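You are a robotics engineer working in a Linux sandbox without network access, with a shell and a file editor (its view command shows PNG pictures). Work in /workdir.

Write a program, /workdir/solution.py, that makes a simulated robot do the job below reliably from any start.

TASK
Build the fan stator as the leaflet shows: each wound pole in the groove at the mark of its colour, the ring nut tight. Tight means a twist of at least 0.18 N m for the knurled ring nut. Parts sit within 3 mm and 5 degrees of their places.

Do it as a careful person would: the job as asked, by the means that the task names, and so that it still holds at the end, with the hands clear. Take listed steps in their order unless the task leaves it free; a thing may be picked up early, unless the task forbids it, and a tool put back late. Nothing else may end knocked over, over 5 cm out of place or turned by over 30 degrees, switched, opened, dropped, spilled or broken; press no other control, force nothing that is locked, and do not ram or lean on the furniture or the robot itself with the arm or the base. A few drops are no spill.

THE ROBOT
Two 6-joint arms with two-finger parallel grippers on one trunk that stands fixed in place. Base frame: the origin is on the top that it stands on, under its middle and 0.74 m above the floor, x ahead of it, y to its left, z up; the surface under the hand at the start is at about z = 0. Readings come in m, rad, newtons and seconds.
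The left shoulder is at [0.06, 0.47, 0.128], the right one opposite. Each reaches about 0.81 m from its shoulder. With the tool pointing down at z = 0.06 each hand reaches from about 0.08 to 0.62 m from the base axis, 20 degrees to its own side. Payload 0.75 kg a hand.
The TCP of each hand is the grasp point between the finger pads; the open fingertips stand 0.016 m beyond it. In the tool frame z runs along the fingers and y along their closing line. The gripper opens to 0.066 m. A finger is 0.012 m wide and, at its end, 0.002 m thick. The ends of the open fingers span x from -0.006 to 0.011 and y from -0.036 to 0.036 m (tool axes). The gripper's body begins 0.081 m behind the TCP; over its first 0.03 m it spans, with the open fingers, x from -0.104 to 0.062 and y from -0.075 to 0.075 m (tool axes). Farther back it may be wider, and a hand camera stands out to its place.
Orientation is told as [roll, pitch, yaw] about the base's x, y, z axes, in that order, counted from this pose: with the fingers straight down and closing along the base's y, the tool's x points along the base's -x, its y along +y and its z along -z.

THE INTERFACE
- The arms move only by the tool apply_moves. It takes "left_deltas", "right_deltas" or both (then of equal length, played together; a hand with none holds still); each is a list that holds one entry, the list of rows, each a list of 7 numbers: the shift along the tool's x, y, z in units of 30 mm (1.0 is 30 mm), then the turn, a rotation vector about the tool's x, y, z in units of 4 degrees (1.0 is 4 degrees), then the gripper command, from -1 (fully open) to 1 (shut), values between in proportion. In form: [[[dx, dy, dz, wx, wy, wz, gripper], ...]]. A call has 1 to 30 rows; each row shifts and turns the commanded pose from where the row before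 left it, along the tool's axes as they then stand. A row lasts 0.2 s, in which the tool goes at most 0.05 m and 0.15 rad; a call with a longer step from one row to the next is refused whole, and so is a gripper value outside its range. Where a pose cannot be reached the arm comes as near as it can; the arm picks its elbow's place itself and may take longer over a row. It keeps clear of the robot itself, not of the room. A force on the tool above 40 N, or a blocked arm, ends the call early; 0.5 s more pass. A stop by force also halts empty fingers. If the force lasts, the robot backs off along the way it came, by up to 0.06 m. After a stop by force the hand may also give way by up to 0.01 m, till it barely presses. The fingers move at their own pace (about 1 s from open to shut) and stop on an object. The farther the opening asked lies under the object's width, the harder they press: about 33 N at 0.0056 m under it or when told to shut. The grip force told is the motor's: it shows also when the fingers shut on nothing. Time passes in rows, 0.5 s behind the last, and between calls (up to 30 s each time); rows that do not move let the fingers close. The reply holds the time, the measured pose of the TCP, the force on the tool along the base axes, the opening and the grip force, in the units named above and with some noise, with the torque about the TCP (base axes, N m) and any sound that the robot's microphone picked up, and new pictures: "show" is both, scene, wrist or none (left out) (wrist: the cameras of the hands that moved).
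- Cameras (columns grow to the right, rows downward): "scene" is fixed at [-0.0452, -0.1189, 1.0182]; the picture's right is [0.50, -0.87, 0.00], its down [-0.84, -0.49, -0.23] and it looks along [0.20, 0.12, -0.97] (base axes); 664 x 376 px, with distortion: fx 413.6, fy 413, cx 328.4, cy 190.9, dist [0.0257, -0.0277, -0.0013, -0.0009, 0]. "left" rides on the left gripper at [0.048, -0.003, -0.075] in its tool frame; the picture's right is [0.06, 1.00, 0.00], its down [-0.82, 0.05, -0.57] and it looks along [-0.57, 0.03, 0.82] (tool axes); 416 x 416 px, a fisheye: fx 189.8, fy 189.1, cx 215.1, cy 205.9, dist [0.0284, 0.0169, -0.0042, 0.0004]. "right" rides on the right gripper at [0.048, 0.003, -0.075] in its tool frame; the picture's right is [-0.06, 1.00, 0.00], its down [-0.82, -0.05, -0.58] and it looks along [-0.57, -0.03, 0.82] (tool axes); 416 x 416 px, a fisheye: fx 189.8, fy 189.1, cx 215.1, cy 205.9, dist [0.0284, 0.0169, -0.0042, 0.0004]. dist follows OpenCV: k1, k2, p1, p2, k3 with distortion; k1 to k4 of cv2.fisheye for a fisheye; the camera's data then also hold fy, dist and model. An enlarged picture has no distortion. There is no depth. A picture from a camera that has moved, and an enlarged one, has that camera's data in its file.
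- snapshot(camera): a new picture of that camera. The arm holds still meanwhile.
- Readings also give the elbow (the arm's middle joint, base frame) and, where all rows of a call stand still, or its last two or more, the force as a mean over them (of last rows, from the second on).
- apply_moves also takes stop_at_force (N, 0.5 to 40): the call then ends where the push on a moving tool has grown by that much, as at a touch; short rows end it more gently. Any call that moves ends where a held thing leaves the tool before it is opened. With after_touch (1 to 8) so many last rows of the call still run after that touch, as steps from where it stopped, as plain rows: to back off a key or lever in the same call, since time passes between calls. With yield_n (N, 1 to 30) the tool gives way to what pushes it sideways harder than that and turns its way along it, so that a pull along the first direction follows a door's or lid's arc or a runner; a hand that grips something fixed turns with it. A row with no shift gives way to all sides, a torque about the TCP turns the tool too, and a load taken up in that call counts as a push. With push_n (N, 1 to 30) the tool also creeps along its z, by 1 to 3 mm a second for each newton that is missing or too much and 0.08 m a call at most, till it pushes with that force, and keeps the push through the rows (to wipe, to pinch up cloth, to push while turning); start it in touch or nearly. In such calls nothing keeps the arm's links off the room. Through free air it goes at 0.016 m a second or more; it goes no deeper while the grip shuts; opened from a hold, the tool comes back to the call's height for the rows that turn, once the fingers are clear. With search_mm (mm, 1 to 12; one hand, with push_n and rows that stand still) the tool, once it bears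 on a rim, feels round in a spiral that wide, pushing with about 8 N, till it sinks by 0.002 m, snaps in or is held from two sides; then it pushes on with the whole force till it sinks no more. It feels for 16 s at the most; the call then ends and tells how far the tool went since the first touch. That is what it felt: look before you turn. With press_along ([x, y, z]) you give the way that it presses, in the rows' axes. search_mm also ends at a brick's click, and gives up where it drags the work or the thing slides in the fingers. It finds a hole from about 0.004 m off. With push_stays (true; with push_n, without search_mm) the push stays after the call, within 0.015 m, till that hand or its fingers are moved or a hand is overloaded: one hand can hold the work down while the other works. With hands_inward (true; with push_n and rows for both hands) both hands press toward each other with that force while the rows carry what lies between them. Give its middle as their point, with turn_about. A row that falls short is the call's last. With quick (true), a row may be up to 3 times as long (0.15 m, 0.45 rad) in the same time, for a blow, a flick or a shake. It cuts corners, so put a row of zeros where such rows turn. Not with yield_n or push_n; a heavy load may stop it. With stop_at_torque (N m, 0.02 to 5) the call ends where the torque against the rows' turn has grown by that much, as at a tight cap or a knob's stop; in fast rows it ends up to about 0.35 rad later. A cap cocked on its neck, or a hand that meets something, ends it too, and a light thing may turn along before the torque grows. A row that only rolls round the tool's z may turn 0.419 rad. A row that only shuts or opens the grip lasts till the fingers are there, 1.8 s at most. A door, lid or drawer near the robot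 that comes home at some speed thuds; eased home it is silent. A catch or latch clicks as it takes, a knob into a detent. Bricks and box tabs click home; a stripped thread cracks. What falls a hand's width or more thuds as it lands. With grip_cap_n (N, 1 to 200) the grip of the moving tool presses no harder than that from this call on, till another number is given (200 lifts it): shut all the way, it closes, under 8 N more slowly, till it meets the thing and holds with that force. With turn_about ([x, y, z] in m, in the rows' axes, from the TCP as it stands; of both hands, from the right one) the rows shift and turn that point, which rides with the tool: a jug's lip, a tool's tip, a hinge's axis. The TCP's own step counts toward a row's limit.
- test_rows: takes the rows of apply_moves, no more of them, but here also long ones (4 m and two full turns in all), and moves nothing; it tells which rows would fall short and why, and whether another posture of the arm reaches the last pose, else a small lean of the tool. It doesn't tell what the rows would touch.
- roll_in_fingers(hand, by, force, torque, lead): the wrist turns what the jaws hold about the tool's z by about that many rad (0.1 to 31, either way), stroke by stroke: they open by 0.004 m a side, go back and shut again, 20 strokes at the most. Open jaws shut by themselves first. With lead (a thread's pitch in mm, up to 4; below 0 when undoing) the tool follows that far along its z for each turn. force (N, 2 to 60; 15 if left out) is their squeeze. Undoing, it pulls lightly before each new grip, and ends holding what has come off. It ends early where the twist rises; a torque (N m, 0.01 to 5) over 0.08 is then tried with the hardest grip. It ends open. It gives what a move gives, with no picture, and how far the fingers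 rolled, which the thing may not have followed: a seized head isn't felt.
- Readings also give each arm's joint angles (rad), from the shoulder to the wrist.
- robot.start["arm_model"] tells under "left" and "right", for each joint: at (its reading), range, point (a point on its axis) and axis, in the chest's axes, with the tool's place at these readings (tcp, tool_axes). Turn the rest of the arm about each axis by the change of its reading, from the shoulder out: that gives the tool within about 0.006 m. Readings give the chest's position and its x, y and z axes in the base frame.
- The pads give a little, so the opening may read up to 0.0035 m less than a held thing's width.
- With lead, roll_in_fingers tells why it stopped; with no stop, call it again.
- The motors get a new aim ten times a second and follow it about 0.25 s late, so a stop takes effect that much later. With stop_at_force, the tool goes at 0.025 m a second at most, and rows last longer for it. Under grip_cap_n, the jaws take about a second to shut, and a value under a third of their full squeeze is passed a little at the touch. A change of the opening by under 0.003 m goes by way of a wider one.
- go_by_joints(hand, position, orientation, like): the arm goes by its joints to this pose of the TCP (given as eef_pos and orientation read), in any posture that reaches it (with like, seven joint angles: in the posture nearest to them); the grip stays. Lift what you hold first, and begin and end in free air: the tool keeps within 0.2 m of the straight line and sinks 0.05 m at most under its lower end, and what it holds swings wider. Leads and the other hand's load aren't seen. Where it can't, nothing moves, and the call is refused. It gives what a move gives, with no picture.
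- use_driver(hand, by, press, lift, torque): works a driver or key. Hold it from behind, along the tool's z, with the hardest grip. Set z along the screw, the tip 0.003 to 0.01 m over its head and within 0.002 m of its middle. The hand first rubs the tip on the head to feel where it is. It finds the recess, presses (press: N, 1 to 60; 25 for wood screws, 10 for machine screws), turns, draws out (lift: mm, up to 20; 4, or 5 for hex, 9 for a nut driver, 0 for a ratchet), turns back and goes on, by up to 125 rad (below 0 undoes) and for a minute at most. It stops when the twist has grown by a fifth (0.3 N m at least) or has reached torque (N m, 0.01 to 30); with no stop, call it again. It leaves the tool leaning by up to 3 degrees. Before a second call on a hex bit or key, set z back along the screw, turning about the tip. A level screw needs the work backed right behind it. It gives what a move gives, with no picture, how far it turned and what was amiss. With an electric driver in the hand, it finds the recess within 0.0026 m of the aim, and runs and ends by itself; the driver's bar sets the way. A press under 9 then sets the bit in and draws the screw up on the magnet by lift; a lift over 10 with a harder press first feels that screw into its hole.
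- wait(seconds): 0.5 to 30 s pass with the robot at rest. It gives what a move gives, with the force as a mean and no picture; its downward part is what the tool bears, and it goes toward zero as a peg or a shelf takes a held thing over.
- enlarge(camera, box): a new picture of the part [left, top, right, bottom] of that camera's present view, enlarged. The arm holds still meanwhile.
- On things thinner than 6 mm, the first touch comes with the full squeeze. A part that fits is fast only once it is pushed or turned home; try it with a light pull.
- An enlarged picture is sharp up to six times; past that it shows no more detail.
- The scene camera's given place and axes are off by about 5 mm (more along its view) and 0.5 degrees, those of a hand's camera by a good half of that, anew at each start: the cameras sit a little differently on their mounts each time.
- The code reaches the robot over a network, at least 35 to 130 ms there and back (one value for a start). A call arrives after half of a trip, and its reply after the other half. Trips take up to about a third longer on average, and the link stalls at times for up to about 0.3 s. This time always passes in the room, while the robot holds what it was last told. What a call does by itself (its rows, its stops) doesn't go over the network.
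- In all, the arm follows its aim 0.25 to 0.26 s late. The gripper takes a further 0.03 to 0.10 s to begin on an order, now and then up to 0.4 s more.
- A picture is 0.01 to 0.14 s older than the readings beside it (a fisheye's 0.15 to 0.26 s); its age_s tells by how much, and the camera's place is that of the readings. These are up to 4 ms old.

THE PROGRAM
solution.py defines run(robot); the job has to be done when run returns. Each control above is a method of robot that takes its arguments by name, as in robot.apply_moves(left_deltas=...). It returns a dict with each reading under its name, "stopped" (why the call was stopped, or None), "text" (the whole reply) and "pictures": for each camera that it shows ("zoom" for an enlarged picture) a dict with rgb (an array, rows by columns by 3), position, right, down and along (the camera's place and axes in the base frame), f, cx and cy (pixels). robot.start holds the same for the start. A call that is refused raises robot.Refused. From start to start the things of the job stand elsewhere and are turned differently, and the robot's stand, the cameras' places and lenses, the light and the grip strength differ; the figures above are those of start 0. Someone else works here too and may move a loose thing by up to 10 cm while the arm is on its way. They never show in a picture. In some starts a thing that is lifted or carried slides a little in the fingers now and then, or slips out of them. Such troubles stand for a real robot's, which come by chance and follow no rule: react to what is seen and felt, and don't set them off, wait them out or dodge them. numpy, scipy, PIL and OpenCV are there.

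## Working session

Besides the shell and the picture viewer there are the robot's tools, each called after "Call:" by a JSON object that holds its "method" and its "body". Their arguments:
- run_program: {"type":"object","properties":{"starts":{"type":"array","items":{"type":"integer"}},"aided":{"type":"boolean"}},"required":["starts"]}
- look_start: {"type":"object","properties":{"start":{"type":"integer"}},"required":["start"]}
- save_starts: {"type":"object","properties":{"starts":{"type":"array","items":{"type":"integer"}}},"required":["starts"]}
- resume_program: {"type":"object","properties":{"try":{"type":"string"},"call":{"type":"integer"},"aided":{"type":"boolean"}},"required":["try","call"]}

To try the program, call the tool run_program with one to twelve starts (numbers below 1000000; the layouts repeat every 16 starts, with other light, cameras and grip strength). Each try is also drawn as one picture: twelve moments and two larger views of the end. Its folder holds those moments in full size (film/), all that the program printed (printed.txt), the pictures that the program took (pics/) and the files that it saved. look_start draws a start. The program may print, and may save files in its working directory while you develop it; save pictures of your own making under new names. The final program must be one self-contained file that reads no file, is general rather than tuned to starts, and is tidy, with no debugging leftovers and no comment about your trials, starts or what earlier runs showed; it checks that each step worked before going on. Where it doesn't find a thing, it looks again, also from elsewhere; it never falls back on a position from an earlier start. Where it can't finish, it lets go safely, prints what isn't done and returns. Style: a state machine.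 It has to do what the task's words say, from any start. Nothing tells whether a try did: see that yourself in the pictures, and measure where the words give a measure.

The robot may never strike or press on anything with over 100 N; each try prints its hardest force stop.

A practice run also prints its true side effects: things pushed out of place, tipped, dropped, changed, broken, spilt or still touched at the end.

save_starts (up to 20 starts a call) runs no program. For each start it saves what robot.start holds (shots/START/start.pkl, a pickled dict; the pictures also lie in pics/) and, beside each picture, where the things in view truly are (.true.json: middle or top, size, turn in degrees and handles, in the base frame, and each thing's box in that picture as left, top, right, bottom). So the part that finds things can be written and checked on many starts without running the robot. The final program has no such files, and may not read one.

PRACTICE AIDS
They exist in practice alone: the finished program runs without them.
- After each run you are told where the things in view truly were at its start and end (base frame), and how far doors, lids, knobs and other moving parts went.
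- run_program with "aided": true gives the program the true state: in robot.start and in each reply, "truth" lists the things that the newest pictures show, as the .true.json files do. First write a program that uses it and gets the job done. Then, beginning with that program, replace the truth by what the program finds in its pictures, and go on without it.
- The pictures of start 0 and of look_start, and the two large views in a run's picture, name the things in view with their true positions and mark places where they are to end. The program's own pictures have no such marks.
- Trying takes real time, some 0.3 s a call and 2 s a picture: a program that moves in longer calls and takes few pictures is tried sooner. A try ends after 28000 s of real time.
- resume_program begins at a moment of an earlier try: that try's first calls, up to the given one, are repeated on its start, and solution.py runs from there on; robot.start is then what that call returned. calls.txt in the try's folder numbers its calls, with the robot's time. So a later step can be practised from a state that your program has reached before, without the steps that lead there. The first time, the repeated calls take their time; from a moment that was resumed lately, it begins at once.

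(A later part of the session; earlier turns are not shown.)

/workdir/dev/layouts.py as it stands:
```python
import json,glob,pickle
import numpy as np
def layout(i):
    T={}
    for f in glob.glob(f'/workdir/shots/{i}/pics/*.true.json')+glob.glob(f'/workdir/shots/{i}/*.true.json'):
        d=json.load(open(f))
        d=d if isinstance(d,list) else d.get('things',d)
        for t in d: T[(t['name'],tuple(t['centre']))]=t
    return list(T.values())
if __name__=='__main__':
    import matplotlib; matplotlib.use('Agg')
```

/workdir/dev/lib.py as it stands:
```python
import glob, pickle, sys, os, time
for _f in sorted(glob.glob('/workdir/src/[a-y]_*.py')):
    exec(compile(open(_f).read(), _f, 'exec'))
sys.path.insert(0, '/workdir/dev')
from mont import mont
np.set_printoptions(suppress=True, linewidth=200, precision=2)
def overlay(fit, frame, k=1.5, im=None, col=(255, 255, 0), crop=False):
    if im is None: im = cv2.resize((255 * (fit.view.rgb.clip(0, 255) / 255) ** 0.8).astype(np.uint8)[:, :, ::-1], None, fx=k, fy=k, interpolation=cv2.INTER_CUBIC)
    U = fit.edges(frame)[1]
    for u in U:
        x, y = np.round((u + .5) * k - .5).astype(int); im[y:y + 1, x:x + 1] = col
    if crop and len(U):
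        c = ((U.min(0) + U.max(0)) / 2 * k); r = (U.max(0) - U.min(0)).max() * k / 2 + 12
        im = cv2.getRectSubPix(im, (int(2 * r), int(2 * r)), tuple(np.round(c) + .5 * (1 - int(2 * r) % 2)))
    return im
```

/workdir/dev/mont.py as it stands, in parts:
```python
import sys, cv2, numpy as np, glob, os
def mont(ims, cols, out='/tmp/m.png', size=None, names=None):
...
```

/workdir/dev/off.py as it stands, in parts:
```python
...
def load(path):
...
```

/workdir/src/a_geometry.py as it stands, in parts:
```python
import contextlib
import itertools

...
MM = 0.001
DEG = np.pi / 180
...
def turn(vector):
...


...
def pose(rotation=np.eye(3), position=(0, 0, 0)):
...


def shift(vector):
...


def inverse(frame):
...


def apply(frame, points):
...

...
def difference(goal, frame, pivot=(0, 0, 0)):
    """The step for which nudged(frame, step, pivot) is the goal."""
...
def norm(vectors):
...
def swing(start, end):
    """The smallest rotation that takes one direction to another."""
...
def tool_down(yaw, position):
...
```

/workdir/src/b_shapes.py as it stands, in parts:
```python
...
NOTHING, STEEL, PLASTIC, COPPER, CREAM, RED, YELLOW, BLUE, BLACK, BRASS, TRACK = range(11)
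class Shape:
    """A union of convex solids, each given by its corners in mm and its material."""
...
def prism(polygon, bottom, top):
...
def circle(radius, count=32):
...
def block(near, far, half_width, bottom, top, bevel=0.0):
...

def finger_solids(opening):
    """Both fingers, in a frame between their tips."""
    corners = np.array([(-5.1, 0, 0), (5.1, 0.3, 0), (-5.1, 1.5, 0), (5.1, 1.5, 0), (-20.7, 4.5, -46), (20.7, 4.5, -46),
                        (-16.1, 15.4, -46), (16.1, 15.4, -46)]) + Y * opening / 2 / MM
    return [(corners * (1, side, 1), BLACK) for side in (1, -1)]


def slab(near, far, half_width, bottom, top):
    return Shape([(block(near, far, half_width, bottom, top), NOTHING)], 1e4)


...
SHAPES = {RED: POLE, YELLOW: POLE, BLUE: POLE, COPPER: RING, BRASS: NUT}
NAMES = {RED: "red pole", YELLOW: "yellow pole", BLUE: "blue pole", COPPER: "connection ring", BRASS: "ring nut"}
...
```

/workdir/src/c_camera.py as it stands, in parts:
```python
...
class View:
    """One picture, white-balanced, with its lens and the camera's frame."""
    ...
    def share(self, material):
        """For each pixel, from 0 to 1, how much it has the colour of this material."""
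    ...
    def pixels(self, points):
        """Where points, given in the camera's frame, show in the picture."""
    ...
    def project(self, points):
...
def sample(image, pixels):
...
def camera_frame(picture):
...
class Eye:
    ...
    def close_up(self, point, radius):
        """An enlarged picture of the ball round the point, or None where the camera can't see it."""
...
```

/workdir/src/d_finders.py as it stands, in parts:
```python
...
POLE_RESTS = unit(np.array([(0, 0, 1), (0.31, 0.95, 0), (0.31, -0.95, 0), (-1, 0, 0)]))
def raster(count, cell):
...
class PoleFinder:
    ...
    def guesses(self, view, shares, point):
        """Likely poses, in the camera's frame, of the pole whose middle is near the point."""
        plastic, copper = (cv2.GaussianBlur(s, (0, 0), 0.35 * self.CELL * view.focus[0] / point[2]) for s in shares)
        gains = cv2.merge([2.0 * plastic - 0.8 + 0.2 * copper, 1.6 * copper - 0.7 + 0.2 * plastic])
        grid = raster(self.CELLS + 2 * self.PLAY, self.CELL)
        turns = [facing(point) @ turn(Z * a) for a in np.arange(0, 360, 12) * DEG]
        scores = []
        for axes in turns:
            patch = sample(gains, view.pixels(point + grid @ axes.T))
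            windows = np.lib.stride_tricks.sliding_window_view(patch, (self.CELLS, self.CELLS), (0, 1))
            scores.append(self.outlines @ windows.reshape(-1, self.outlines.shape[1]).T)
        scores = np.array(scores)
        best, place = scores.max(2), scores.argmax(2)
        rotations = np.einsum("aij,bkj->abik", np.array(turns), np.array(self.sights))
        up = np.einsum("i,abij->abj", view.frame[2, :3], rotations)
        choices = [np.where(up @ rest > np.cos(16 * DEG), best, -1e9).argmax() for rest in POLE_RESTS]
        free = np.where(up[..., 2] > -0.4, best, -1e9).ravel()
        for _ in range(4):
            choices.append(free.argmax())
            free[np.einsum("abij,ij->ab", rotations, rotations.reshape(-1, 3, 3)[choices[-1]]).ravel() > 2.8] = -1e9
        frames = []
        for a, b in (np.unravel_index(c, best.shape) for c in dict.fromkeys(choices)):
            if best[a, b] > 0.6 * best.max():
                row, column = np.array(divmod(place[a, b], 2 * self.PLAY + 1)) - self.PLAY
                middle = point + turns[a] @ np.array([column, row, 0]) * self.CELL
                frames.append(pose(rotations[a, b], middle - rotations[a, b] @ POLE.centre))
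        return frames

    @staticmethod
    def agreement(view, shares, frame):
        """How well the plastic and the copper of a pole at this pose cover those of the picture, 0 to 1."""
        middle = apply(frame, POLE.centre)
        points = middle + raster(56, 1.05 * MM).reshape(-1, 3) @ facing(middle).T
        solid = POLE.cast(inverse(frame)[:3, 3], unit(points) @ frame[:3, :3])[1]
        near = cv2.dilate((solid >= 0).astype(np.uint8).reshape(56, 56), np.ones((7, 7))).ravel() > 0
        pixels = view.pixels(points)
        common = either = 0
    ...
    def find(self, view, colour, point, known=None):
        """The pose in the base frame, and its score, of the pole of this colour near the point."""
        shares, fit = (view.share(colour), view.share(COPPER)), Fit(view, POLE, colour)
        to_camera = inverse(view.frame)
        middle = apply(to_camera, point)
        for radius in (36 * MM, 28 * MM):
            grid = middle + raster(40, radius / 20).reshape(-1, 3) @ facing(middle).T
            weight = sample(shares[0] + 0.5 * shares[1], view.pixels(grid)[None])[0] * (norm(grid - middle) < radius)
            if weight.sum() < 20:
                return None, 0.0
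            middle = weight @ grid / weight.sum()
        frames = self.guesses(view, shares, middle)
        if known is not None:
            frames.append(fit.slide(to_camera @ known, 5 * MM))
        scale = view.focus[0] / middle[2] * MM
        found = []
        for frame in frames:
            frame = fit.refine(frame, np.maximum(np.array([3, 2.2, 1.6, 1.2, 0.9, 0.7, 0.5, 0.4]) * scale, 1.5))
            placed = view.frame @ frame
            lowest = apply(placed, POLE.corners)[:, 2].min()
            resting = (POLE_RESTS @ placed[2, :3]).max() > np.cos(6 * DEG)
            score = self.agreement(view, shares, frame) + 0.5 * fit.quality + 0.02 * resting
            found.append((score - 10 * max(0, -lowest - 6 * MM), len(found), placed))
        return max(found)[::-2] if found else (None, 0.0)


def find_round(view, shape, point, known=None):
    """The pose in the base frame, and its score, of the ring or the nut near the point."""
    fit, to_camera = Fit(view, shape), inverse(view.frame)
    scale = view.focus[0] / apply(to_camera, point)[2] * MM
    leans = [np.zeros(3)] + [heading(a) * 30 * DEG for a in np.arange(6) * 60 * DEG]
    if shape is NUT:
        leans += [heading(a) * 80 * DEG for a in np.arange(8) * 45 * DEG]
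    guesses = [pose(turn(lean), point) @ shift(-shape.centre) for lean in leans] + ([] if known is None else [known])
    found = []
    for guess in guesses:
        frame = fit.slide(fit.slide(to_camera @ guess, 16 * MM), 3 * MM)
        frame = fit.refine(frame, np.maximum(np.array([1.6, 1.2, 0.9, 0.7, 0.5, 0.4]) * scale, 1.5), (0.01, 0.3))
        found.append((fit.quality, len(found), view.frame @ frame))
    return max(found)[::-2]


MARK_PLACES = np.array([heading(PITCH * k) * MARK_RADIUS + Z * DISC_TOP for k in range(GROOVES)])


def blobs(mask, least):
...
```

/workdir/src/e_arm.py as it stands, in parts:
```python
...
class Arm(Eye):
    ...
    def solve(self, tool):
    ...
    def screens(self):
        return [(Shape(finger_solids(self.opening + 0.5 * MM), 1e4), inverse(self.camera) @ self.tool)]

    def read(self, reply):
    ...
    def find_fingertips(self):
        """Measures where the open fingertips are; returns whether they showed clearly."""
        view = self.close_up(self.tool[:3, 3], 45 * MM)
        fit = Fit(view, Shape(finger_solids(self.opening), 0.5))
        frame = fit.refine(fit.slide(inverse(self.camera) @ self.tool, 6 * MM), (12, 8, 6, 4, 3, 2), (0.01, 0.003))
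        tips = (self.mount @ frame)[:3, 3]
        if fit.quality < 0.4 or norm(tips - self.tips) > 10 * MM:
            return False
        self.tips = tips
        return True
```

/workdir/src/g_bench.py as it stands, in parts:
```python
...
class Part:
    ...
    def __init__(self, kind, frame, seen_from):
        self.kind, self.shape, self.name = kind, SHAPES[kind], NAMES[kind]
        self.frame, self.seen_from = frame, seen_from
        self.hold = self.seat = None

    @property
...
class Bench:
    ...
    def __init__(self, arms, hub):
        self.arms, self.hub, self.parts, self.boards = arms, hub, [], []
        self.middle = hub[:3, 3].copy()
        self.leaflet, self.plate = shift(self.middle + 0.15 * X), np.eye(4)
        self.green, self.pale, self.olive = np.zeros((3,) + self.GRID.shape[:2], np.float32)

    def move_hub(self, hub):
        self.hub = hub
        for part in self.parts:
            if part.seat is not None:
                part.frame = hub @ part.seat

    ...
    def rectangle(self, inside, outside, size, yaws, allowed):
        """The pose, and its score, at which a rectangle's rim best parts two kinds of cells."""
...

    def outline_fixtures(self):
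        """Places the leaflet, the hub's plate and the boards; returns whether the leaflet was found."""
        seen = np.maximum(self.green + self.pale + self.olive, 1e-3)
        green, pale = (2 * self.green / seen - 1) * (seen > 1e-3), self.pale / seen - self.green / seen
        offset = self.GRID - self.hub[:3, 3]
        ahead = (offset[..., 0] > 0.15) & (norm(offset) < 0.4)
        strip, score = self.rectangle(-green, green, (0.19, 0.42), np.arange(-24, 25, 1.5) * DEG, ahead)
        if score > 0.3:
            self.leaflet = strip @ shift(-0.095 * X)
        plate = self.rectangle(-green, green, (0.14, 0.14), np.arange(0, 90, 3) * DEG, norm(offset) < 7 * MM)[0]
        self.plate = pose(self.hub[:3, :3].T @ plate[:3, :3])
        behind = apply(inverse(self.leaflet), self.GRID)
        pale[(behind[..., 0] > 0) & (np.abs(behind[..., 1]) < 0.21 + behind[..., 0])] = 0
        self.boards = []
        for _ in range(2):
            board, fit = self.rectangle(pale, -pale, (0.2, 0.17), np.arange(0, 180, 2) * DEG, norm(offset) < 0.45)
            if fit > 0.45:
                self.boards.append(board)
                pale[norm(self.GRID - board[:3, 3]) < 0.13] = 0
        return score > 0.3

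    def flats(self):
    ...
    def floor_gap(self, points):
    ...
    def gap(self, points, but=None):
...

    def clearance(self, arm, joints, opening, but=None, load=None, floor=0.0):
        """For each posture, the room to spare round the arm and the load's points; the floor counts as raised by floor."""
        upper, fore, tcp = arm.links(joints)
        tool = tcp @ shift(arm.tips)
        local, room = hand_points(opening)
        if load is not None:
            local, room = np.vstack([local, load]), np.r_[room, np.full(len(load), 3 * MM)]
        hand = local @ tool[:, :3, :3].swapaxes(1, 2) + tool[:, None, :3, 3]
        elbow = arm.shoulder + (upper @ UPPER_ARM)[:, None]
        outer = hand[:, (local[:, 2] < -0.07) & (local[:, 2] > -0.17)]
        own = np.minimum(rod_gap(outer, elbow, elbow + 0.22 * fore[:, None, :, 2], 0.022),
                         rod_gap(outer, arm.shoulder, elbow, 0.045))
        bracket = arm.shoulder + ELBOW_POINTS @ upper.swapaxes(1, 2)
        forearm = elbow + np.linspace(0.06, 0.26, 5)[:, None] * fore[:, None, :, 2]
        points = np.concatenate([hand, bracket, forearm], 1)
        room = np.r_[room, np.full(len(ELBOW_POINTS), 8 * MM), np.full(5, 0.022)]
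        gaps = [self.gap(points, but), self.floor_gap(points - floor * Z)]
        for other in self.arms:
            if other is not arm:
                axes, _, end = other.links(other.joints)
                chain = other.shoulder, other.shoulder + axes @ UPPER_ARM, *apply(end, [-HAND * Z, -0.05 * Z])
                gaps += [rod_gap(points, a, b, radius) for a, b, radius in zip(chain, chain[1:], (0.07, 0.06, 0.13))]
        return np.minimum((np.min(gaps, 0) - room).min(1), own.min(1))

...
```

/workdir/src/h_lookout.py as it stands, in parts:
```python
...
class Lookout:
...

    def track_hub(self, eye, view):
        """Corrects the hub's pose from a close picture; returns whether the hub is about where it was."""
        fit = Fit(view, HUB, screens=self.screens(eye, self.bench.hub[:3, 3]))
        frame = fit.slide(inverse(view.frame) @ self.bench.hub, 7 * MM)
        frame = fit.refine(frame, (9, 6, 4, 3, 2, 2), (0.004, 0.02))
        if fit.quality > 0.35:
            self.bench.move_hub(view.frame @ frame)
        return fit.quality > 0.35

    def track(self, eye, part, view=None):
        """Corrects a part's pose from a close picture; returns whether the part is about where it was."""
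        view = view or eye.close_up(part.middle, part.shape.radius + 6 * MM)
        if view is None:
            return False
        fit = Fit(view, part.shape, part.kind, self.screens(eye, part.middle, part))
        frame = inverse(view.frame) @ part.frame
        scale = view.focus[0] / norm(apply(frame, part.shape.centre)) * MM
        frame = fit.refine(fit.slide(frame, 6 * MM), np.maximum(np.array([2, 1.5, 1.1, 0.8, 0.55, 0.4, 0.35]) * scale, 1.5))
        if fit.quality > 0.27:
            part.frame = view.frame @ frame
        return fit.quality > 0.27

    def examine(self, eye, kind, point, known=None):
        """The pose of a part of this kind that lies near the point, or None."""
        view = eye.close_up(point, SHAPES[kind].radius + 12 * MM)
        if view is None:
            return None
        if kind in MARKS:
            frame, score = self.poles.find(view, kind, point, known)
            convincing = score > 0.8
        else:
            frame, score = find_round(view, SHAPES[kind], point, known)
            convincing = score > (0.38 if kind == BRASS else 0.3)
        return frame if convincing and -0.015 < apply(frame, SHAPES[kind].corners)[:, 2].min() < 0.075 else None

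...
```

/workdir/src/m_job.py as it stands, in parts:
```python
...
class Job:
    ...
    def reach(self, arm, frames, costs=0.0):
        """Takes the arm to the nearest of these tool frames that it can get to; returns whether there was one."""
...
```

View /tmp/m.png

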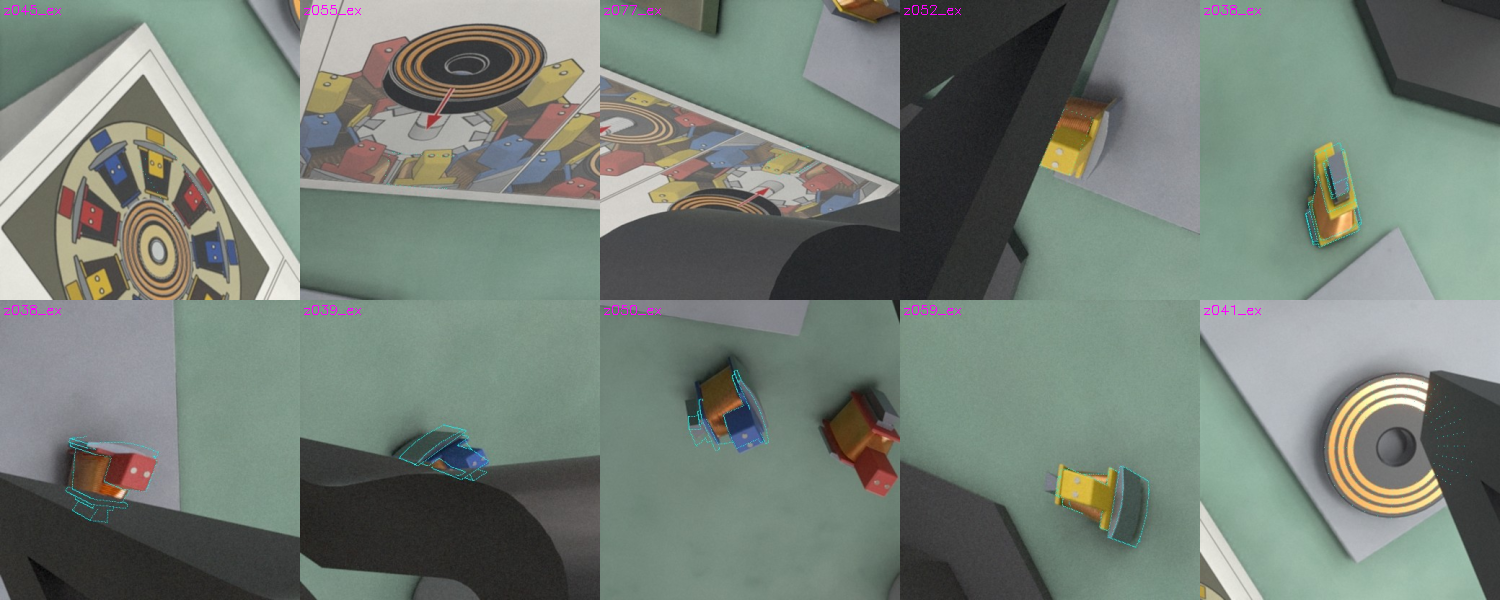

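```bash
cd /workdir && cat > dev/ed.py <<'E'
def sub(f, a, b):
    f='/workdir/'+f; s=open(f).read(); assert s.count(a)==1, (f,a,s.count(a)); open(f,'w').write(s.replace(a,b))
def cut(f, a, b, new):
    """replace from the start of a up to (not including) b"""
    f='/workdir/'+f; s=open(f).read(); assert s.count(a)==1, (f,a,s.count(a)); i=s.index(a); j=s.index(b,i+1) if b else len(s); open(f,'w').write(s[:i]+new+s[j:])
E
cd dev && python - <<'E'
from ed import *
# pole finder: resting guesses are set exactly at rest
cut('src/d_finders.py','        choices = [np.where(up @ rest','    @staticmethod','''        choices = [(np.where(up @ rest > np.cos(16 * DEG), best, -1e9).argmax(), rest) for rest in POLE_RESTS]
        free = np.where(up[..., 2] > -0.4, best, -1e9).ravel()
        for _ in range(4):
            index = free.argmax()
            choices.append((index, up.reshape(-1, 3)[index]))
            free[np.einsum("abij,ij->ab", rotations, rotations.reshape(-1, 3, 3)[index]).ravel() > 2.8] = -1e9
        frames = []
        for index, upward in choices:
            a, b = np.unravel_index(index, best.shape)
            if best[a, b] > 0.6 * best.max():
                row, column = np.array(divmod(place[a, b], 2 * self.PLAY + 1)) - self.PLAY
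                middle = point + turns[a] @ np.array([column, row, 0]) * self.CELL
                frames.append(pose(rotations[a, b] @ swing(upward, up[a, b]), middle) @ shift(-POLE.centre))
        return frames

''')
cut('src/d_finders.py','        found.append((fit.quality, len(found)','\n\nMARK_PLACES','''        score = fit.quality
        if shape is NUT:
            score *= np.clip(2 * sample(brass, view.pixels(apply(frame, NUT.points))[None]).mean() - 0.4, 0, 1)
        found.append((score, len(found), view.frame @ frame))
    return max(found)[::-2]
''')
sub('src/d_finders.py','''    found = []
    for guess in guesses:''','''    brass = cv2.dilate(view.share(BRASS) * np.float32(norm(view.chroma) < 0.21), np.ones((3, 3)))
    found = []
    for guess in guesses:''')
cut('src/g_bench.py','    def outline_fixtures','        behind = apply','''    def shares(self):
        """For each cell, from -1 to 1, how green it is and how pale."""
        seen = np.maximum(self.green + self.pale + self.olive, 1e-3)
        return (2 * self.green / seen - 1) * (seen > 1e-3), (self.pale - self.green) / seen

    def outline_leaflet(self):
        green, offset = self.shares()[0], self.GRID - self.middle
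        ahead = (offset[..., 0] > 0.15) & (norm(offset) < 0.4)
        strip, score = self.rectangle(-green, green, (0.19, 0.42), np.arange(-24, 25, 1.5) * DEG, ahead)
        if score > 0.3:
            self.leaflet = strip @ shift(-0.095 * X)

    def outline_flats(self):
        (green, pale), offset = self.shares(), self.GRID - self.hub[:3, 3]
        plate = self.rectangle(-green, green, (0.14, 0.14), np.arange(0, 90, 3) * DEG, norm(offset) < 7 * MM)[0]
        self.plate = pose(self.hub[:3, :3].T @ plate[:3, :3])
''')
sub('src/g_bench.py','        return score > 0.3\n','')
sub('src/g_bench.py','''        self.middle = hub[:3, 3].copy()
        self.leaflet, self.plate = shift(self.middle + 0.15 * X), np.eye(4)
''','''        self.plate = np.eye(4)
        self.centre_on_hub()
''')
sub('src/g_bench.py','''    def move_hub(self, hub):''','''    def centre_on_hub(self):
        """Takes the hub's place as the middle of the bench, with the leaflet close behind it till that is seen."""
        self.middle = self.hub[:3, 3].copy()
        self.leaflet = shift(self.middle + 0.115 * X)

    def move_hub(self, hub):''')
sub('src/h_lookout.py','''    def track_hub(self, eye, view):
        """Corrects the hub's pose from a close picture; returns whether the hub is about where it was."""
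''','''    def track_hub(self, eye, view=None):
        """Corrects the hub's pose from a close picture; returns whether the hub is about where it was."""
        view = view or eye.close_up(apply(self.bench.hub, DISC_TOP * Z), 0.076)
        if view is None:
            return False
''')
sub('src/h_lookout.py','''        if fit.quality > 0.27:
            part.frame = view.frame @ frame
''','''        if fit.quality > 0.27:
            part.frame = view.frame @ frame
            if part.hold is not None:
                part.hold = inverse(eye.tool) @ part.frame
''')
sub('src/h_lookout.py',"(0.38 if kind == BRASS else 0.3)","0.32")
E
cd .. && cat > src/i_planner.py <<'E'
# ---------------------------------------------------------------- choosing grasps and moves

DRAW_BACK, HOVER, LIFT = 25 * MM, 40 * MM, 60 * MM
# How far above its seat each part leaves the fingers, and at what height it first meets the hub.
LET_GO = {POLE: 0.0, RING: 6.5 * MM, NUT: 13.5 * MM}
FIRST_TOUCH = {POLE: 20 * MM, RING: 25 * MM, NUT: 15 * MM}
RING_SEAT, NUT_SEAT = HUB_TOP, HUB_TOP + 10 * MM

# A grasp's frame is the tool's in the part's; only a firm one serves for fitting the part to the hub.
Grasp = collections.namedtuple("Grasp", "frame width opening cost firm")
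# A move takes the part to its seat, given in the hub's frame, or else to a stand on the bench.
Move = collections.namedtuple("Move", "cost arm part grasp stand seat")


def grasps_of(shape, middle, closings, tilts, reaches, is_firm):
    """Grasps round a point, by (yaw, width) of closing, tilt about that line, and (depth, rise, cost) of the tips."""
    grasps = []
    for (yaw, width), tilt, (depth, rise, cost), margin in itertools.product(closings, tilts, reaches, (14, 8)):
        frame = (pose(turn(Z * yaw * DEG), (middle + rise * Z) * MM) @ pose(turn(Y * tilt * DEG))
                 @ tool_down(0, -depth * MM * Z))
        opening = min((width + margin) * MM, WIDEST)
        points = apply(inverse(frame), shape.points)
        if all(Shape(finger_solids(gap), 1e4).gap(points).min() > 1.4 * MM for gap in ((width + 4) * MM, opening)):
            firm = is_firm(yaw, tilt, depth, rise)
            if firm and shape is NUT:
                frame = frame @ shift(FINGERTIPS * X)
            cost += abs(tilt) / 100 + 0.6 * (margin < 10) + 0.5 * (shape is POLE and yaw != 0)
            grasps.append(Grasp(frame, width * MM, opening, cost, firm))
    return grasps


def all_grasps():
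    around = range(0, 360, 20)
    return {POLE: grasps_of(POLE, np.array([47.4, 0, 38]), [(0, 11.6), (180, 11.6), (90, 14), (270, 14)], range(-90, 91, 15),
                            [(5.5, 0, 0), (3, 0, 0.2), (3, 3, 0.5), (0, 1.5, 0.8)],
                            lambda yaw, tilt, depth, rise: yaw % 180 == 0 and abs(tilt) <= 30 and rise == 0),
            RING: grasps_of(RING, 5 * Z, [(yaw, 54) for yaw in around], (0, -15, 15, -30, 30), [(2, 0, 0), (0, 0.5, 0.4)],
                            lambda yaw, tilt, depth, rise: abs(tilt) <= 15),
            NUT: grasps_of(NUT, 6.5 * Z, [(yaw, 27.8) for yaw in around], (0, -30, 30, -55, 55), [(3, 0, 0), (0, 0, 0.4)],
                           lambda yaw, tilt, depth, rise: tilt == 0)}


def stages(tool):
    """The tool's frames at a grasp, drawn back from it, hovering over it, and with the part lifted."""
    back = tool @ shift(-DRAW_BACK * Z)
    return np.stack([tool, back, shift(HOVER * Z) @ back, shift(LIFT * Z) @ tool], -3)


def resting(shape, up, yaw, spot):
    """The pose of a shape that rests on the spot with this direction of its own upward."""
    rotation = turn(Z * yaw) @ swing(up, Z)
    return pose(rotation, spot - rotation @ shape.centre * (1, 1, 0) - Z * (shape.corners @ up).min())


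class Planner:
    """Finds the next move: to the seat if one grasp serves at both ends, else by way of a stand on the bench."""

    def __init__(self, bench, arms):
        self.bench, self.arms, self.grasps = bench, arms, all_grasps()
        self.failed = []

    def seats(self, kind):
        """The free places of this kind, each as the list of its poses in the hub's frame."""
        if kind not in MARKS:
            return [[pose(turn(Z * yaw * DEG), Z * (RING_SEAT if kind == COPPER else NUT_SEAT)) for yaw in range(0, 360, 30)]]
        taken = [part.seat for part in self.bench.parts if part.seat is not None]
        grooves = [pose(turn(Z * PITCH * k), DISC_TOP * Z) for k in range(MARKS.index(kind), GROOVES, 3)]
        return [[groove] for groove in grooves if not any(np.allclose(groove, seat) for seat in taken)]

    def stands(self, part, ups=(Z,)):
        """Poses in which the part can be put down on a free and flat spot, and what speaks against each."""
        bench = self.bench
        spots = (raster(31, 25 * MM) + bench.middle * (1, 1, 0)).reshape(-1, 3)
        spots = spots[(spots[:, 0] > 0.06) & (spots[:, 0] < bench.middle[0] + 0.12)]
        rim = np.array(circle(part.shape.radius + 4 * MM, 12)) @ np.eye(2, 3)
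        heights = 20 * MM - bench.floor_gap(spots[:, None] + rim + 20 * MM * Z)
        spots[:, 2] = heights.max(1)
        room = bench.gap(spots + 20 * MM * Z, part) - part.shape.radius
        chosen = (np.ptp(heights, axis=1) < 0.5 * MM) & (room > 12 * MM)
        costs = 2 * norm(spots - part.middle) + 2 * norm(spots - bench.middle) + 30 * np.maximum(0.04 - room, 0)
        turns = np.array([resting(part.shape, up, yaw * DEG, np.zeros(3)) for up in ups for yaw in range(0, 360, 30)])
        frames = np.repeat(turns[None], chosen.sum(), 0)
        frames[..., :3, 3] += spots[chosen, None]
        return frames.reshape(-1, 4, 4), np.repeat(costs[chosen], len(turns))

    def efforts(self, arm, frames, grasps):
        """For each pose of a part and each grasp, how awkward it is for the arm; infinite where out of reach."""
        tools = np.asarray(frames)[:, None] @ np.reshape([grasp.frame for grasp in grasps], (-1, 4, 4))
        lean = np.arccos(np.clip(-tools[..., 2, 2], -1, 1))
        costs = np.full(lean.shape, np.inf)
        near = (lean < 62 * DEG) & (norm(tools[..., :3, 3] - arm.shoulder) < 0.82)
        joints = arm.solve(stages(tools[near]))
        room = np.minimum(joints - arm.limits[0], arm.limits[1] - joints).min((1, 2))
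        usable = (room > 0.03) & (np.ptp(joints, axis=1).max(1) < 0.7)
        costs[near] = np.where(usable, 1.5 * lean[near] ** 2 + 3 * np.maximum(0.3 - room, 0), np.inf)
        return costs

    def crowding(self, arm, part, frame, grasp, placing=False):
        """How little room the hand has for this grasp of the part at this pose; infinite where it has none."""
        joints = arm.solve(stages(frame @ grasp.frame))
        floor = np.clip(self.bench.floor_gap(apply(frame, part.shape.corners)).min(), -4 * MM, 2 * MM)
        opening = min(grasp.opening, grasp.width + 8 * MM) if placing else grasp.opening
        spare = self.bench.clearance(arm, joints, opening, part, floor=floor, alone=True)
        return np.inf if spare.min() < 0 or spare[2:].min() < 4 * MM else max(0, 1 - spare.min() / (5 * MM))

    def picks(self, arm, part, frame, firm):
        """The best grasps, with their costs, by which the arm can take the part from this pose."""
        grasps = [grasp for grasp in self.grasps[part.shape] if grasp.firm or not firm]
        costs = self.efforts(arm, [frame], grasps)[0] + [grasp.cost for grasp in grasps]
        picks, served = [], []
        for index in np.argsort(costs)[:np.isfinite(costs).sum()]:
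            grasp = grasps[index]
            tool = frame @ grasp.frame
            key = tuple(grasp.frame[:3, :3].round(2).ravel())
            cost = np.inf if key in served else costs[index] + self.crowding(arm, part, frame, grasp)
            if np.isfinite(cost):
                served.append(key)
                repeats = sum(one is arm and norm(difference(tool, other) * np.repeat([15, 1], 3)) < 0.4 for one, other in self.failed)
                picks.append((cost + 1.5 * repeats, grasp))
        return picks

    def transfers(self, arm, part, picks, goals, costs=0.0):
        """Yields cost, grasp and the goal's number for the ways to put the part down, the likely best first."""
        totals = self.efforts(arm, goals, [grasp for _, grasp in picks]) + [cost for cost, _ in picks] + np.reshape(costs, (-1, 1))
        for index in np.argsort(totals, axis=None)[:min(np.isfinite(totals).sum(), 400)]:
            goal, pick = np.unravel_index(index, totals.shape)
            cost = totals[goal, pick] + self.crowding(arm, part, goals[goal], picks[pick][1], placing=True)
            if np.isfinite(cost):
                yield cost, picks[pick][1], goal

    def release_poses(self, part, seats):
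        return self.bench.hub @ shift(LET_GO[part.shape] * Z) @ np.array(seats)

    def direct(self, part, frame, places):
        """For each place, the best move of the part from this pose to it, or None."""
        picks = [(arm, self.picks(arm, part, frame, True)) for arm in self.arms]
        moves = []
        for seats in places:
            ways = [Move(cost, arm, part, grasp, None, seats[goal]) for arm, own in picks for cost, grasp, goal in
                    itertools.islice(self.transfers(arm, part, own, self.release_poses(part, seats)), 3)]
            moves.append(min(ways, key=lambda move: move.cost, default=None))
        return moves

    def staged(self, part, frame, places):
        """A move to an upright stand from which the part can go straight to one of the places, or None."""
        stands, costs = self.stands(part)
        firm = [grasp for grasp in self.grasps[part.shape] if grasp.firm and grasp.cost < 0.9]
        ends = self.release_poses(part, sum(places, []))
        costs += np.min([(self.efforts(arm, stands, firm) + self.efforts(arm, ends, firm).min(0)
                          + [grasp.cost for grasp in firm]).min(1) for arm in self.arms], 0)
        return self.aside(part, frame, stands, costs, lambda stand: any(self.direct(part, stand, places)))

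    def aside(self, part, frame, stands, costs, leads_on):
        """The best move to one of the stands that passes the test, or None."""
        moves = []
        for arm in self.arms:
            tried = []
            for cost, grasp, goal in self.transfers(arm, part, self.picks(arm, part, frame, False), stands, costs):
                if len(tried) == 8:
                    break
                if all(norm(difference(stands[goal], other) * np.repeat([20, 1], 3)) > 0.9 for other in tried):
                    tried.append(stands[goal])
                    if leads_on(stands[goal]):
                        moves.append(Move(cost, arm, part, grasp, stands[goal], None))
                        break
        return min(moves, key=lambda move: move.cost, default=None)

    def next_move(self, parts):
        """The next move toward the hub for one of these parts, all of one kind, or None."""
        places = self.seats(parts[0].kind)
        table = [self.direct(part, part.frame, places) for part in parts]
        pairings = [[row[k] for row, k in zip(table, order)] for order in itertools.permutations(range(len(places)), len(parts))]
        moves = min(pairings, key=lambda pairing: sum(move.cost if move else 8 for move in pairing))
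        if any(moves):
            return min(filter(None, moves), key=lambda move: move.cost)
        for part in parts:
            move = self.staged(part, part.frame, places)
            if move:
                return move
        for part in parts:
            stands, costs = self.stands(part, POLE_RESTS if part.shape is POLE else (Z,))
            move = self.aside(part, part.frame, stands, costs, lambda stand: self.staged(part, stand, places))
            if move:
                return move
        return None
E
cd dev && python - <<'E'
from ed import *
sub('src/a_geometry.py','import contextlib','import collections\nimport contextlib')
sub('src/g_bench.py','''but=None, load=None, floor=0.0):
        """For each posture, the room to spare round the arm and the load's points; the floor counts as raised by floor."""''','''but=None, load=None, floor=0.0, alone=False):
        """For each posture, the room to spare round the arm and the load's points.

        The floor counts as raised by floor; alone leaves the other arm out, as if it were parked.
        """''')
sub('src/g_bench.py','            if other is not arm:\n','            if other is not arm and not alone:\n')
E
cat > t_plan.py <<'E'
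"""dev: plays the planner through on a saved map"""
from off import *
from layouts import layout
def gname(g):
    f=g.frame; return 'z%s y%s at%s op%.0f'%(f[:3,2].round(1),f[:3,1].round(1),(f[:3,3]*1e3).round(),g.opening*1e3)
def play(job,verbose=True):
    b=job.bench; P=Planner(b,job.arms); out=[]
    for n in range(30):
        seated=sum(p.seat is not None for p in b.parts)
        if seated==11: break
        kind=LEAFLET_STEPS[seated]; parts=[p for p in b.parts if p.kind==kind and p.seat is None]; t=time.time()
        m=P.next_move(parts) if parts else None
        if m is None: out.append('FAIL %s %s'%(NAMES[kind],[((p.middle*1e3).round(),p.frame[2,:3].round(2)) for p in parts])); break
        out.append('%s%s%s%.1f(%.0fs)'%(m.part.name[0],m.arm.name[0].upper(),'*' if m.seat is None else ':',m.cost,time.time()-t))
        if verbose: print(out[-1],(m.part.middle*1e3).round(),m.part.frame[2,:3].round(2),gname(m.grasp),'' if m.stand is None else ((apply(m.stand,m.part.shape.centre)*1e3).round(),m.stand[2,:3].round(1)))
        if m.seat is None: m.part.frame=m.stand
        else: m.part.seat=m.seat; m.part.frame=b.hub@m.seat
    return out
if __name__=='__main__':
    for r in sys.argv[1:]:
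        print(r[-8:],' '.join(play(load(r+'/end.pkl'),len(sys.argv)==2)),flush=True)
E
python - <<'E'
from lib import *
t=time.time(); G=all_grasps(); print(time.time()-t,[(len(v),sum(g.firm for g in v)) for v in G.values()])
E
python t_plan.py ../runs/025_start0
```

```text
7.459825038909912 [(356, 40), (360, 216), (360, 72)]Traceback (most recent call last):
  File "/workdir/dev/t_plan.py", line 21, in <module>
    print(r[-8:],' '.join(play(load(r+'/end.pkl'),len(sys.argv)==2)),flush=True)
                          ~~~~^^^^^^^^^^^^^^^^^^^^^^^^^^^^^^^^^^^^^
  File "/workdir/dev/t_plan.py", line 12, in play
    m=P.next_move(parts) if parts else None
      ~~~~~~~~~~~^^^^^^^
  File "/workdir/src/i_planner.py", line 171, in next_move
    table = [self.direct(part, part.frame, places) for part in parts]
             ~~~~~~~~~~~^^^^^^^^^^^^^^^^^^^^^^^^^^
  File "/workdir/src/i_planner.py", line 136, in direct
    picks = [(arm, self.picks(arm, part, frame, True)) for arm in self.arms]
                   ~~~~~~~~~~^^^^^^^^^^^^^^^^^^^^^^^^
  File "/workdir/src/i_planner.py", line 108, in picks
    grasps = [grasp for grasp in self.grasps[part.shape] if grasp.firm or not firm]
                                 ~~~~~~~~~~~^^^^^^^^^^^^
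KeyError: <lib.Shape object at 0x7f867a41b200>
```

```bash
cd /workdir/dev && python - <<'E'
from ed import *
sub('src/g_bench.py','''        self.kind, self.shape, self.name = kind, SHAPES[kind], NAMES[kind]
        self.frame, self.seen_from = frame, seen_from
        self.hold = self.seat = None
''','''        self.kind, self.name, self.frame, self.seen_from = kind, NAMES[kind], frame, seen_from
        self.hold = self.seat = None

    @property
    def shape(self):
        return SHAPES[self.kind]
''')
sub('src/a_geometry.py','import itertools','import functools\nimport itertools')
cut('src/b_shapes.py','def finger_solids','\n\ndef slab','''@functools.lru_cache(32)
def fingers(opening, spacing=1e4):
    """The shape of both fingers, in a frame between their tips."""
    corners = np.array([(-5.1, 0, 0), (5.1, 0.3, 0), (-5.1, 1.5, 0), (5.1, 1.5, 0), (-20.7, 4.5, -46), (20.7, 4.5, -46),
                        (-16.1, 15.4, -46), (16.1, 15.4, -46)]) + Y * opening / 2 / MM
    return Shape([(corners * (1, side, 1), BLACK) for side in (1, -1)], spacing)
''')
sub('src/e_arm.py','Shape(finger_solids(self.opening + 0.5 * MM), 1e4)','fingers(self.opening + 0.5 * MM)')
sub('src/e_arm.py','Shape(finger_solids(self.opening), 0.5)','fingers(self.opening, 0.5)')
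sub('src/i_planner.py','Shape(finger_solids(gap), 1e4).gap','fingers(gap).gap')
E
python t_plan.py ../runs/025_start0
```

```text
rL:0.0(0s) [274. 266.  30.] [ 0.01 -0.    1.  ] z[ 0.  0. -1.] y[0. 1. 0.] at[47.  0. 32.] op26 
rL*3.8(1s) [175. 123.  27.] [-0.95 -0.02  0.31] z[ 0.9  0.  -0.5] y[0. 1. 0.] at[50.  0. 36.] op26 (array([ 94., 115.,  22.]), array([0., 0., 1.]))
rL:0.4(0s) [ 94. 115.  22.] [0. 0. 1.] z[ 0.3  0.  -1. ] y[0. 1. 0.] at[49.  0. 33.] op26 
5_start0 rL:0.0(0s) rL*3.8(1s) rL:0.4(0s) FAIL red pole [(array([110., -78.,  21.]), array([-1.  ,  0.06, -0.  ]))]
```

```bash
cd /workdir/dev && cat > t_why.py <<'E'
from t_plan import *
job=load(sys.argv[1]+'/end.pkl'); b=job.bench; P=Planner(b,job.arms); xy=np.array(sys.argv[2:4],float)*MM
p=min(b.parts,key=lambda p:norm(p.middle[:2]-xy)); print(p.name,p.frame, 'floor',b.floor_gap(apply(p.frame,p.shape.corners)).min()*1e3)
for arm in job.arms:
    G=P.grasps[p.shape]; e=P.efforts(arm,[p.frame],G)[0]; print(arm.name,np.isfinite(e).sum()); seen=set()
    fl=np.clip(b.floor_gap(apply(p.frame,p.shape.corners)).min(),-.004,.002); best={}
    for i in np.where(np.isfinite(e))[0]:
        g=G[i]; q=arm.solve(stages(p.frame@g.frame)); w=b.clearance(arm,q,g.opening,p,floor=fl,alone=True); k=tuple(g.frame[:3,:3].round(1).ravel())
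        if k not in best or w.min()>best[k][0]: best[k]=(w.min(),gname(g),(p.frame@g.frame)[:3,2],'%.1f'%e[i],(w*1e3).round(),why(b,arm,q[w.argmin()],g.opening,p,fl)[1])
    for v in best.values(): print('  ',*v[1:])
    print([ (round(c,1),gname(g)) for c,g in P.picks(arm,p,p.frame,False)])
E
python t_why.py ../runs/025_start0 110 -78
```

```text
red pole [[-0.04 -0.65 -0.76  0.13]
 [-0.05 -0.76  0.65 -0.09]
 [-1.    0.06 -0.    0.06]
 [ 0.    0.    0.    1.  ]] floor 1.9557541240908596
left 60
   z[ 1.   0.  -0.3] y[0. 1. 0.] at[50.  0. 37.] op26 [ 0.16 -0.21 -0.96] 0.1 [-44. -44. -46. -46.] [(-45.7, 'MAST', (-99, 36, -139)), (57.8, 'floor', (5, -13, 0))]
   z[ 0.9  0.  -0.5] y[0. 1. 0.] at[52.  0. 35.] op26 [ 0.35 -0.37 -0.86] 0.4 [-43. -44. -44. -42.] [(-43.7, 'MAST', (-48, 36, -164)), (60.7, 'floor', (5, -13, 0))]
   z[ 0.7  0.  -0.7] y[0. 1. 0.] at[51.  0. 34.] op26 [ 0.51 -0.49 -0.7 ] 0.9 [-42. -43. -39. -42.] [(-43.0, 'MAST', (-27, 19, -121)), (7.6, 'floor', (-124, -36, -114))]
   z[ 0.5  0.  -0.9] y[0. 1. 0.] at[47.  0. 40.] op26 [ 0.64 -0.58 -0.5 ] 1.7 [-49. -47. -45. -45.] [(-49.3, 'floor', (-124, -36, -114)), (-45.4, 'MAST', (-48, 12, -114))]
   z[ 0.5 -0.  -0.9] y[-0. -1.  0.] at[47.  0. 40.] op26 [ 0.64 -0.58 -0.5 ] 1.7 [-46. -47. -46. -47.] [(-47.1, 'MAST', (62, -13, -106)), (54.0, 'floor', (62, 13, -88))]
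   z[ 0.7 -0.  -0.7] y[-0. -1.  0.] at[50. -0. 36.] op26 [ 0.51 -0.49 -0.7 ] 0.9 [-46. -46. -43. -39.] [(-46.0, 'MAST', (62, -13, -106)), (3.3, 'floor', (5, 14, 0))]
   z[ 0.9 -0.  -0.5] y[-0. -1.  0.] at[52. -0. 35.] op26 [ 0.35 -0.37 -0.86] 0.4 [-34. -39. -36. -38.] [(-38.7, 'MAST', (62, -13, -106)), (23.3, 'floor', (5, 14, 0))]
   z[ 1.  -0.  -0.3] y[-0. -1.  0.] at[50. -0. 37.] op26 [ 0.16 -0.21 -0.96] 0.1 [-14. -18. -13.  -7.] [(-17.8, 'MAST', (48, -48, -246)), (28.9, 'floor', (5, 14, 0))]
[]
right 44
   z[ 1.   0.  -0.3] y[0. 1. 0.] at[50.  0. 37.] op26 [ 0.16 -0.21 -0.96] 0.1 [-44. -44. -46. -46.] [(-45.7, 'MAST', (-99, 36, -139)), (47.7, 'ownfore', (48, 48, -156))]
   z[ 0.9  0.  -0.5] y[0. 1. 0.] at[52.  0. 35.] op26 [ 0.35 -0.37 -0.86] 0.4 [-43. -44. -44. -42.] [(-43.7, 'MAST', (-48, 36, -164)), (30.8, 'ownfore', (48, 48, -156))]
   z[ 0.7  0.  -0.7] y[0. 1. 0.] at[51.  0. 34.] op26 [ 0.51 -0.49 -0.7 ] 1.2 [-48. -48. -46. -42.] [(-48.0, 'MAST', 'arm'), (-10.0, 'floor', (-124, -36, -114))]
   z[ 0.7 -0.  -0.7] y[-0. -1.  0.] at[47.  0. 40.] op26 [ 0.51 -0.49 -0.7 ] 1.3 [-48. -47. -44. -41.] [(-47.8, 'MAST', (62, -13, -106)), (5.5, 'floor', (5, 14, 0))]
   z[ 0.9 -0.  -0.5] y[-0. -1.  0.] at[52. -0. 35.] op26 [ 0.35 -0.37 -0.86] 0.4 [-34. -39. -36. -38.] [(-38.7, 'MAST', (62, -13, -106)), (23.3, 'floor', (5, 14, 0))]
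   z[ 1.  -0.  -0.3] y[-0. -1.  0.] at[50. -0. 37.] op26 [ 0.16 -0.21 -0.96] 0.1 [-14. -18. -13.  -7.] [(-17.8, 'MAST', (48, -48, -246)), (28.9, 'floor', (5, 14, 0))]
[]
```

View /workdir/runs/025_start0/film.png

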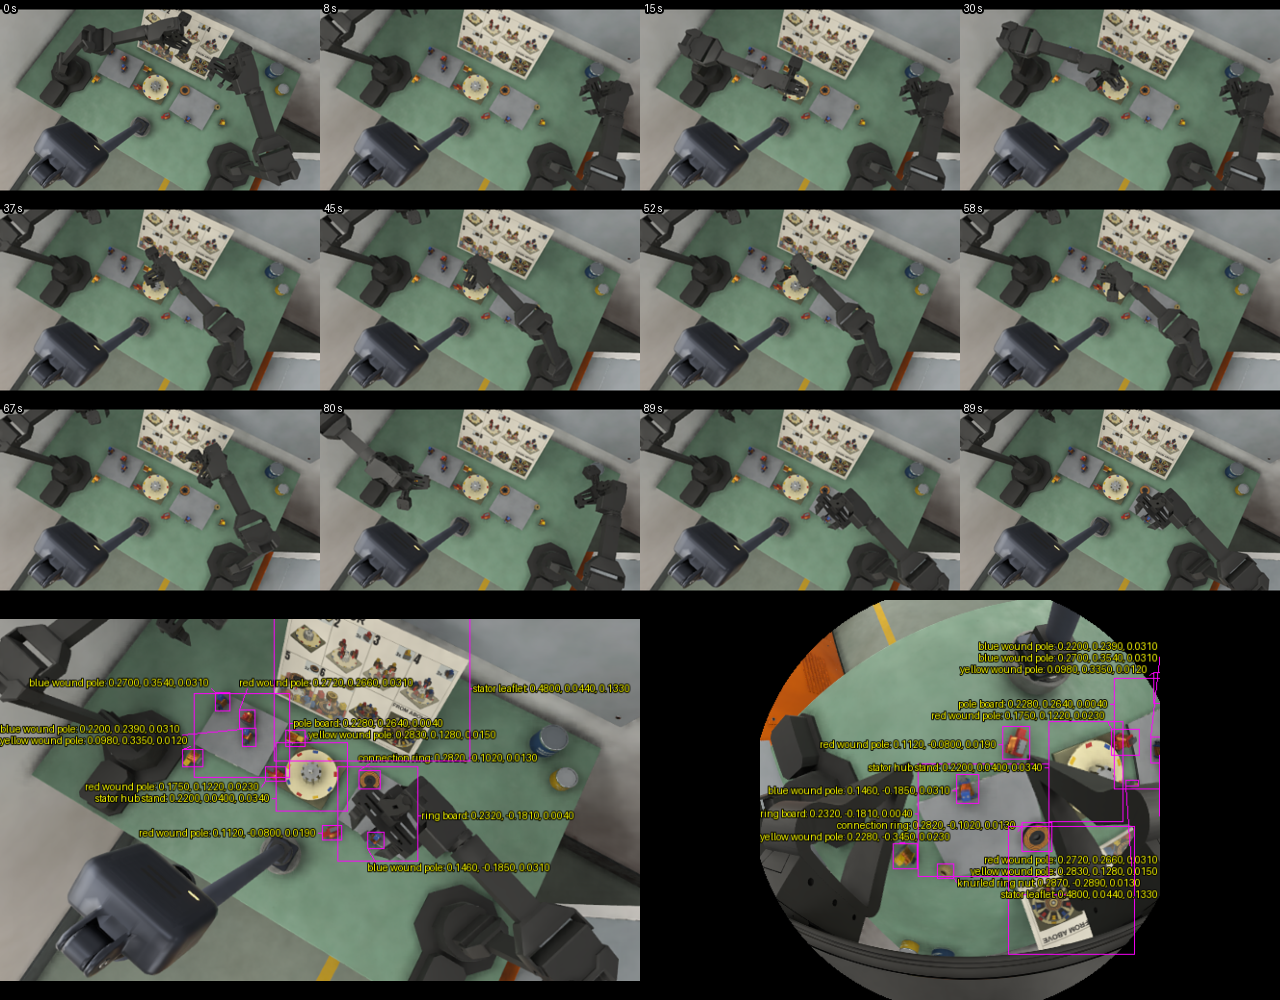

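```bash
cd /workdir/dev && cat > t_mast.py <<'E'
from lib import *
ims=[]
S=Shape([(block(-20,20,20,0,500)+np.array([0,0,0]),BLACK),(prism(circle(50,16),0,12),BLACK)],6)
for i in range(16):
    st=pickle.load(open(f'/workdir/shots/{i}/start.pkl','rb')); p=st['pictures']['scene']; v=View(p,np.ones(3),camera_frame(p)); k=3
    print(i,np.round(p['position'],2),end='; ')
    im=cv2.resize((255*(v.rgb.clip(0,255)/255)**.6).astype(np.uint8)[:,:,::-1],None,fx=k,fy=k,interpolation=cv2.INTER_CUBIC)
    for z in (0,.1,.2,.3,.4,.5):
        c=(v.project(np.array([[x,y,z] for x,y in ((.02,.02),(.02,-.02),(-.02,-.02),(-.02,.02))]))+.5)*k-.5
        cv2.polylines(im,[c.round().astype(np.int32)],True,(0,255,255) if z else (0,0,255),1)
    c=(v.project(np.array([0,0,.25]))+.5)*k
    ims.append(cv2.getRectSubPix(im,(420,420),tuple(c)))
mont(ims[:12],4,size=380,names=range(12))
E
python t_mast.py
```

```text
0 [-0.05 -0.12  1.02]; 1 [-0.08 -0.23  1.05]; 2 [-0.06 -0.32  1.11]; 3 [-0.05 -0.    1.14]; 4 [-0.02 -0.18  1.04]; 5 [-0.35  0.56  0.76]; 6 [-0.13 -0.06  0.94]; 7 [-0.03  0.11  1.07]; 8 [-0.42 -0.52  0.49]; 9 [-0.4  -0.47  0.49]; 10 [-0.21 -0.43  0.74]; 11 [-0.13 -0.1   1.02]; 12 [-0.15 -0.11  1.01]; 13 [-0.27 -0.43  0.92]; 14 [-0.44 -0.53  0.75]; 15 [-0.47 -0.47  0.47]; 
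```

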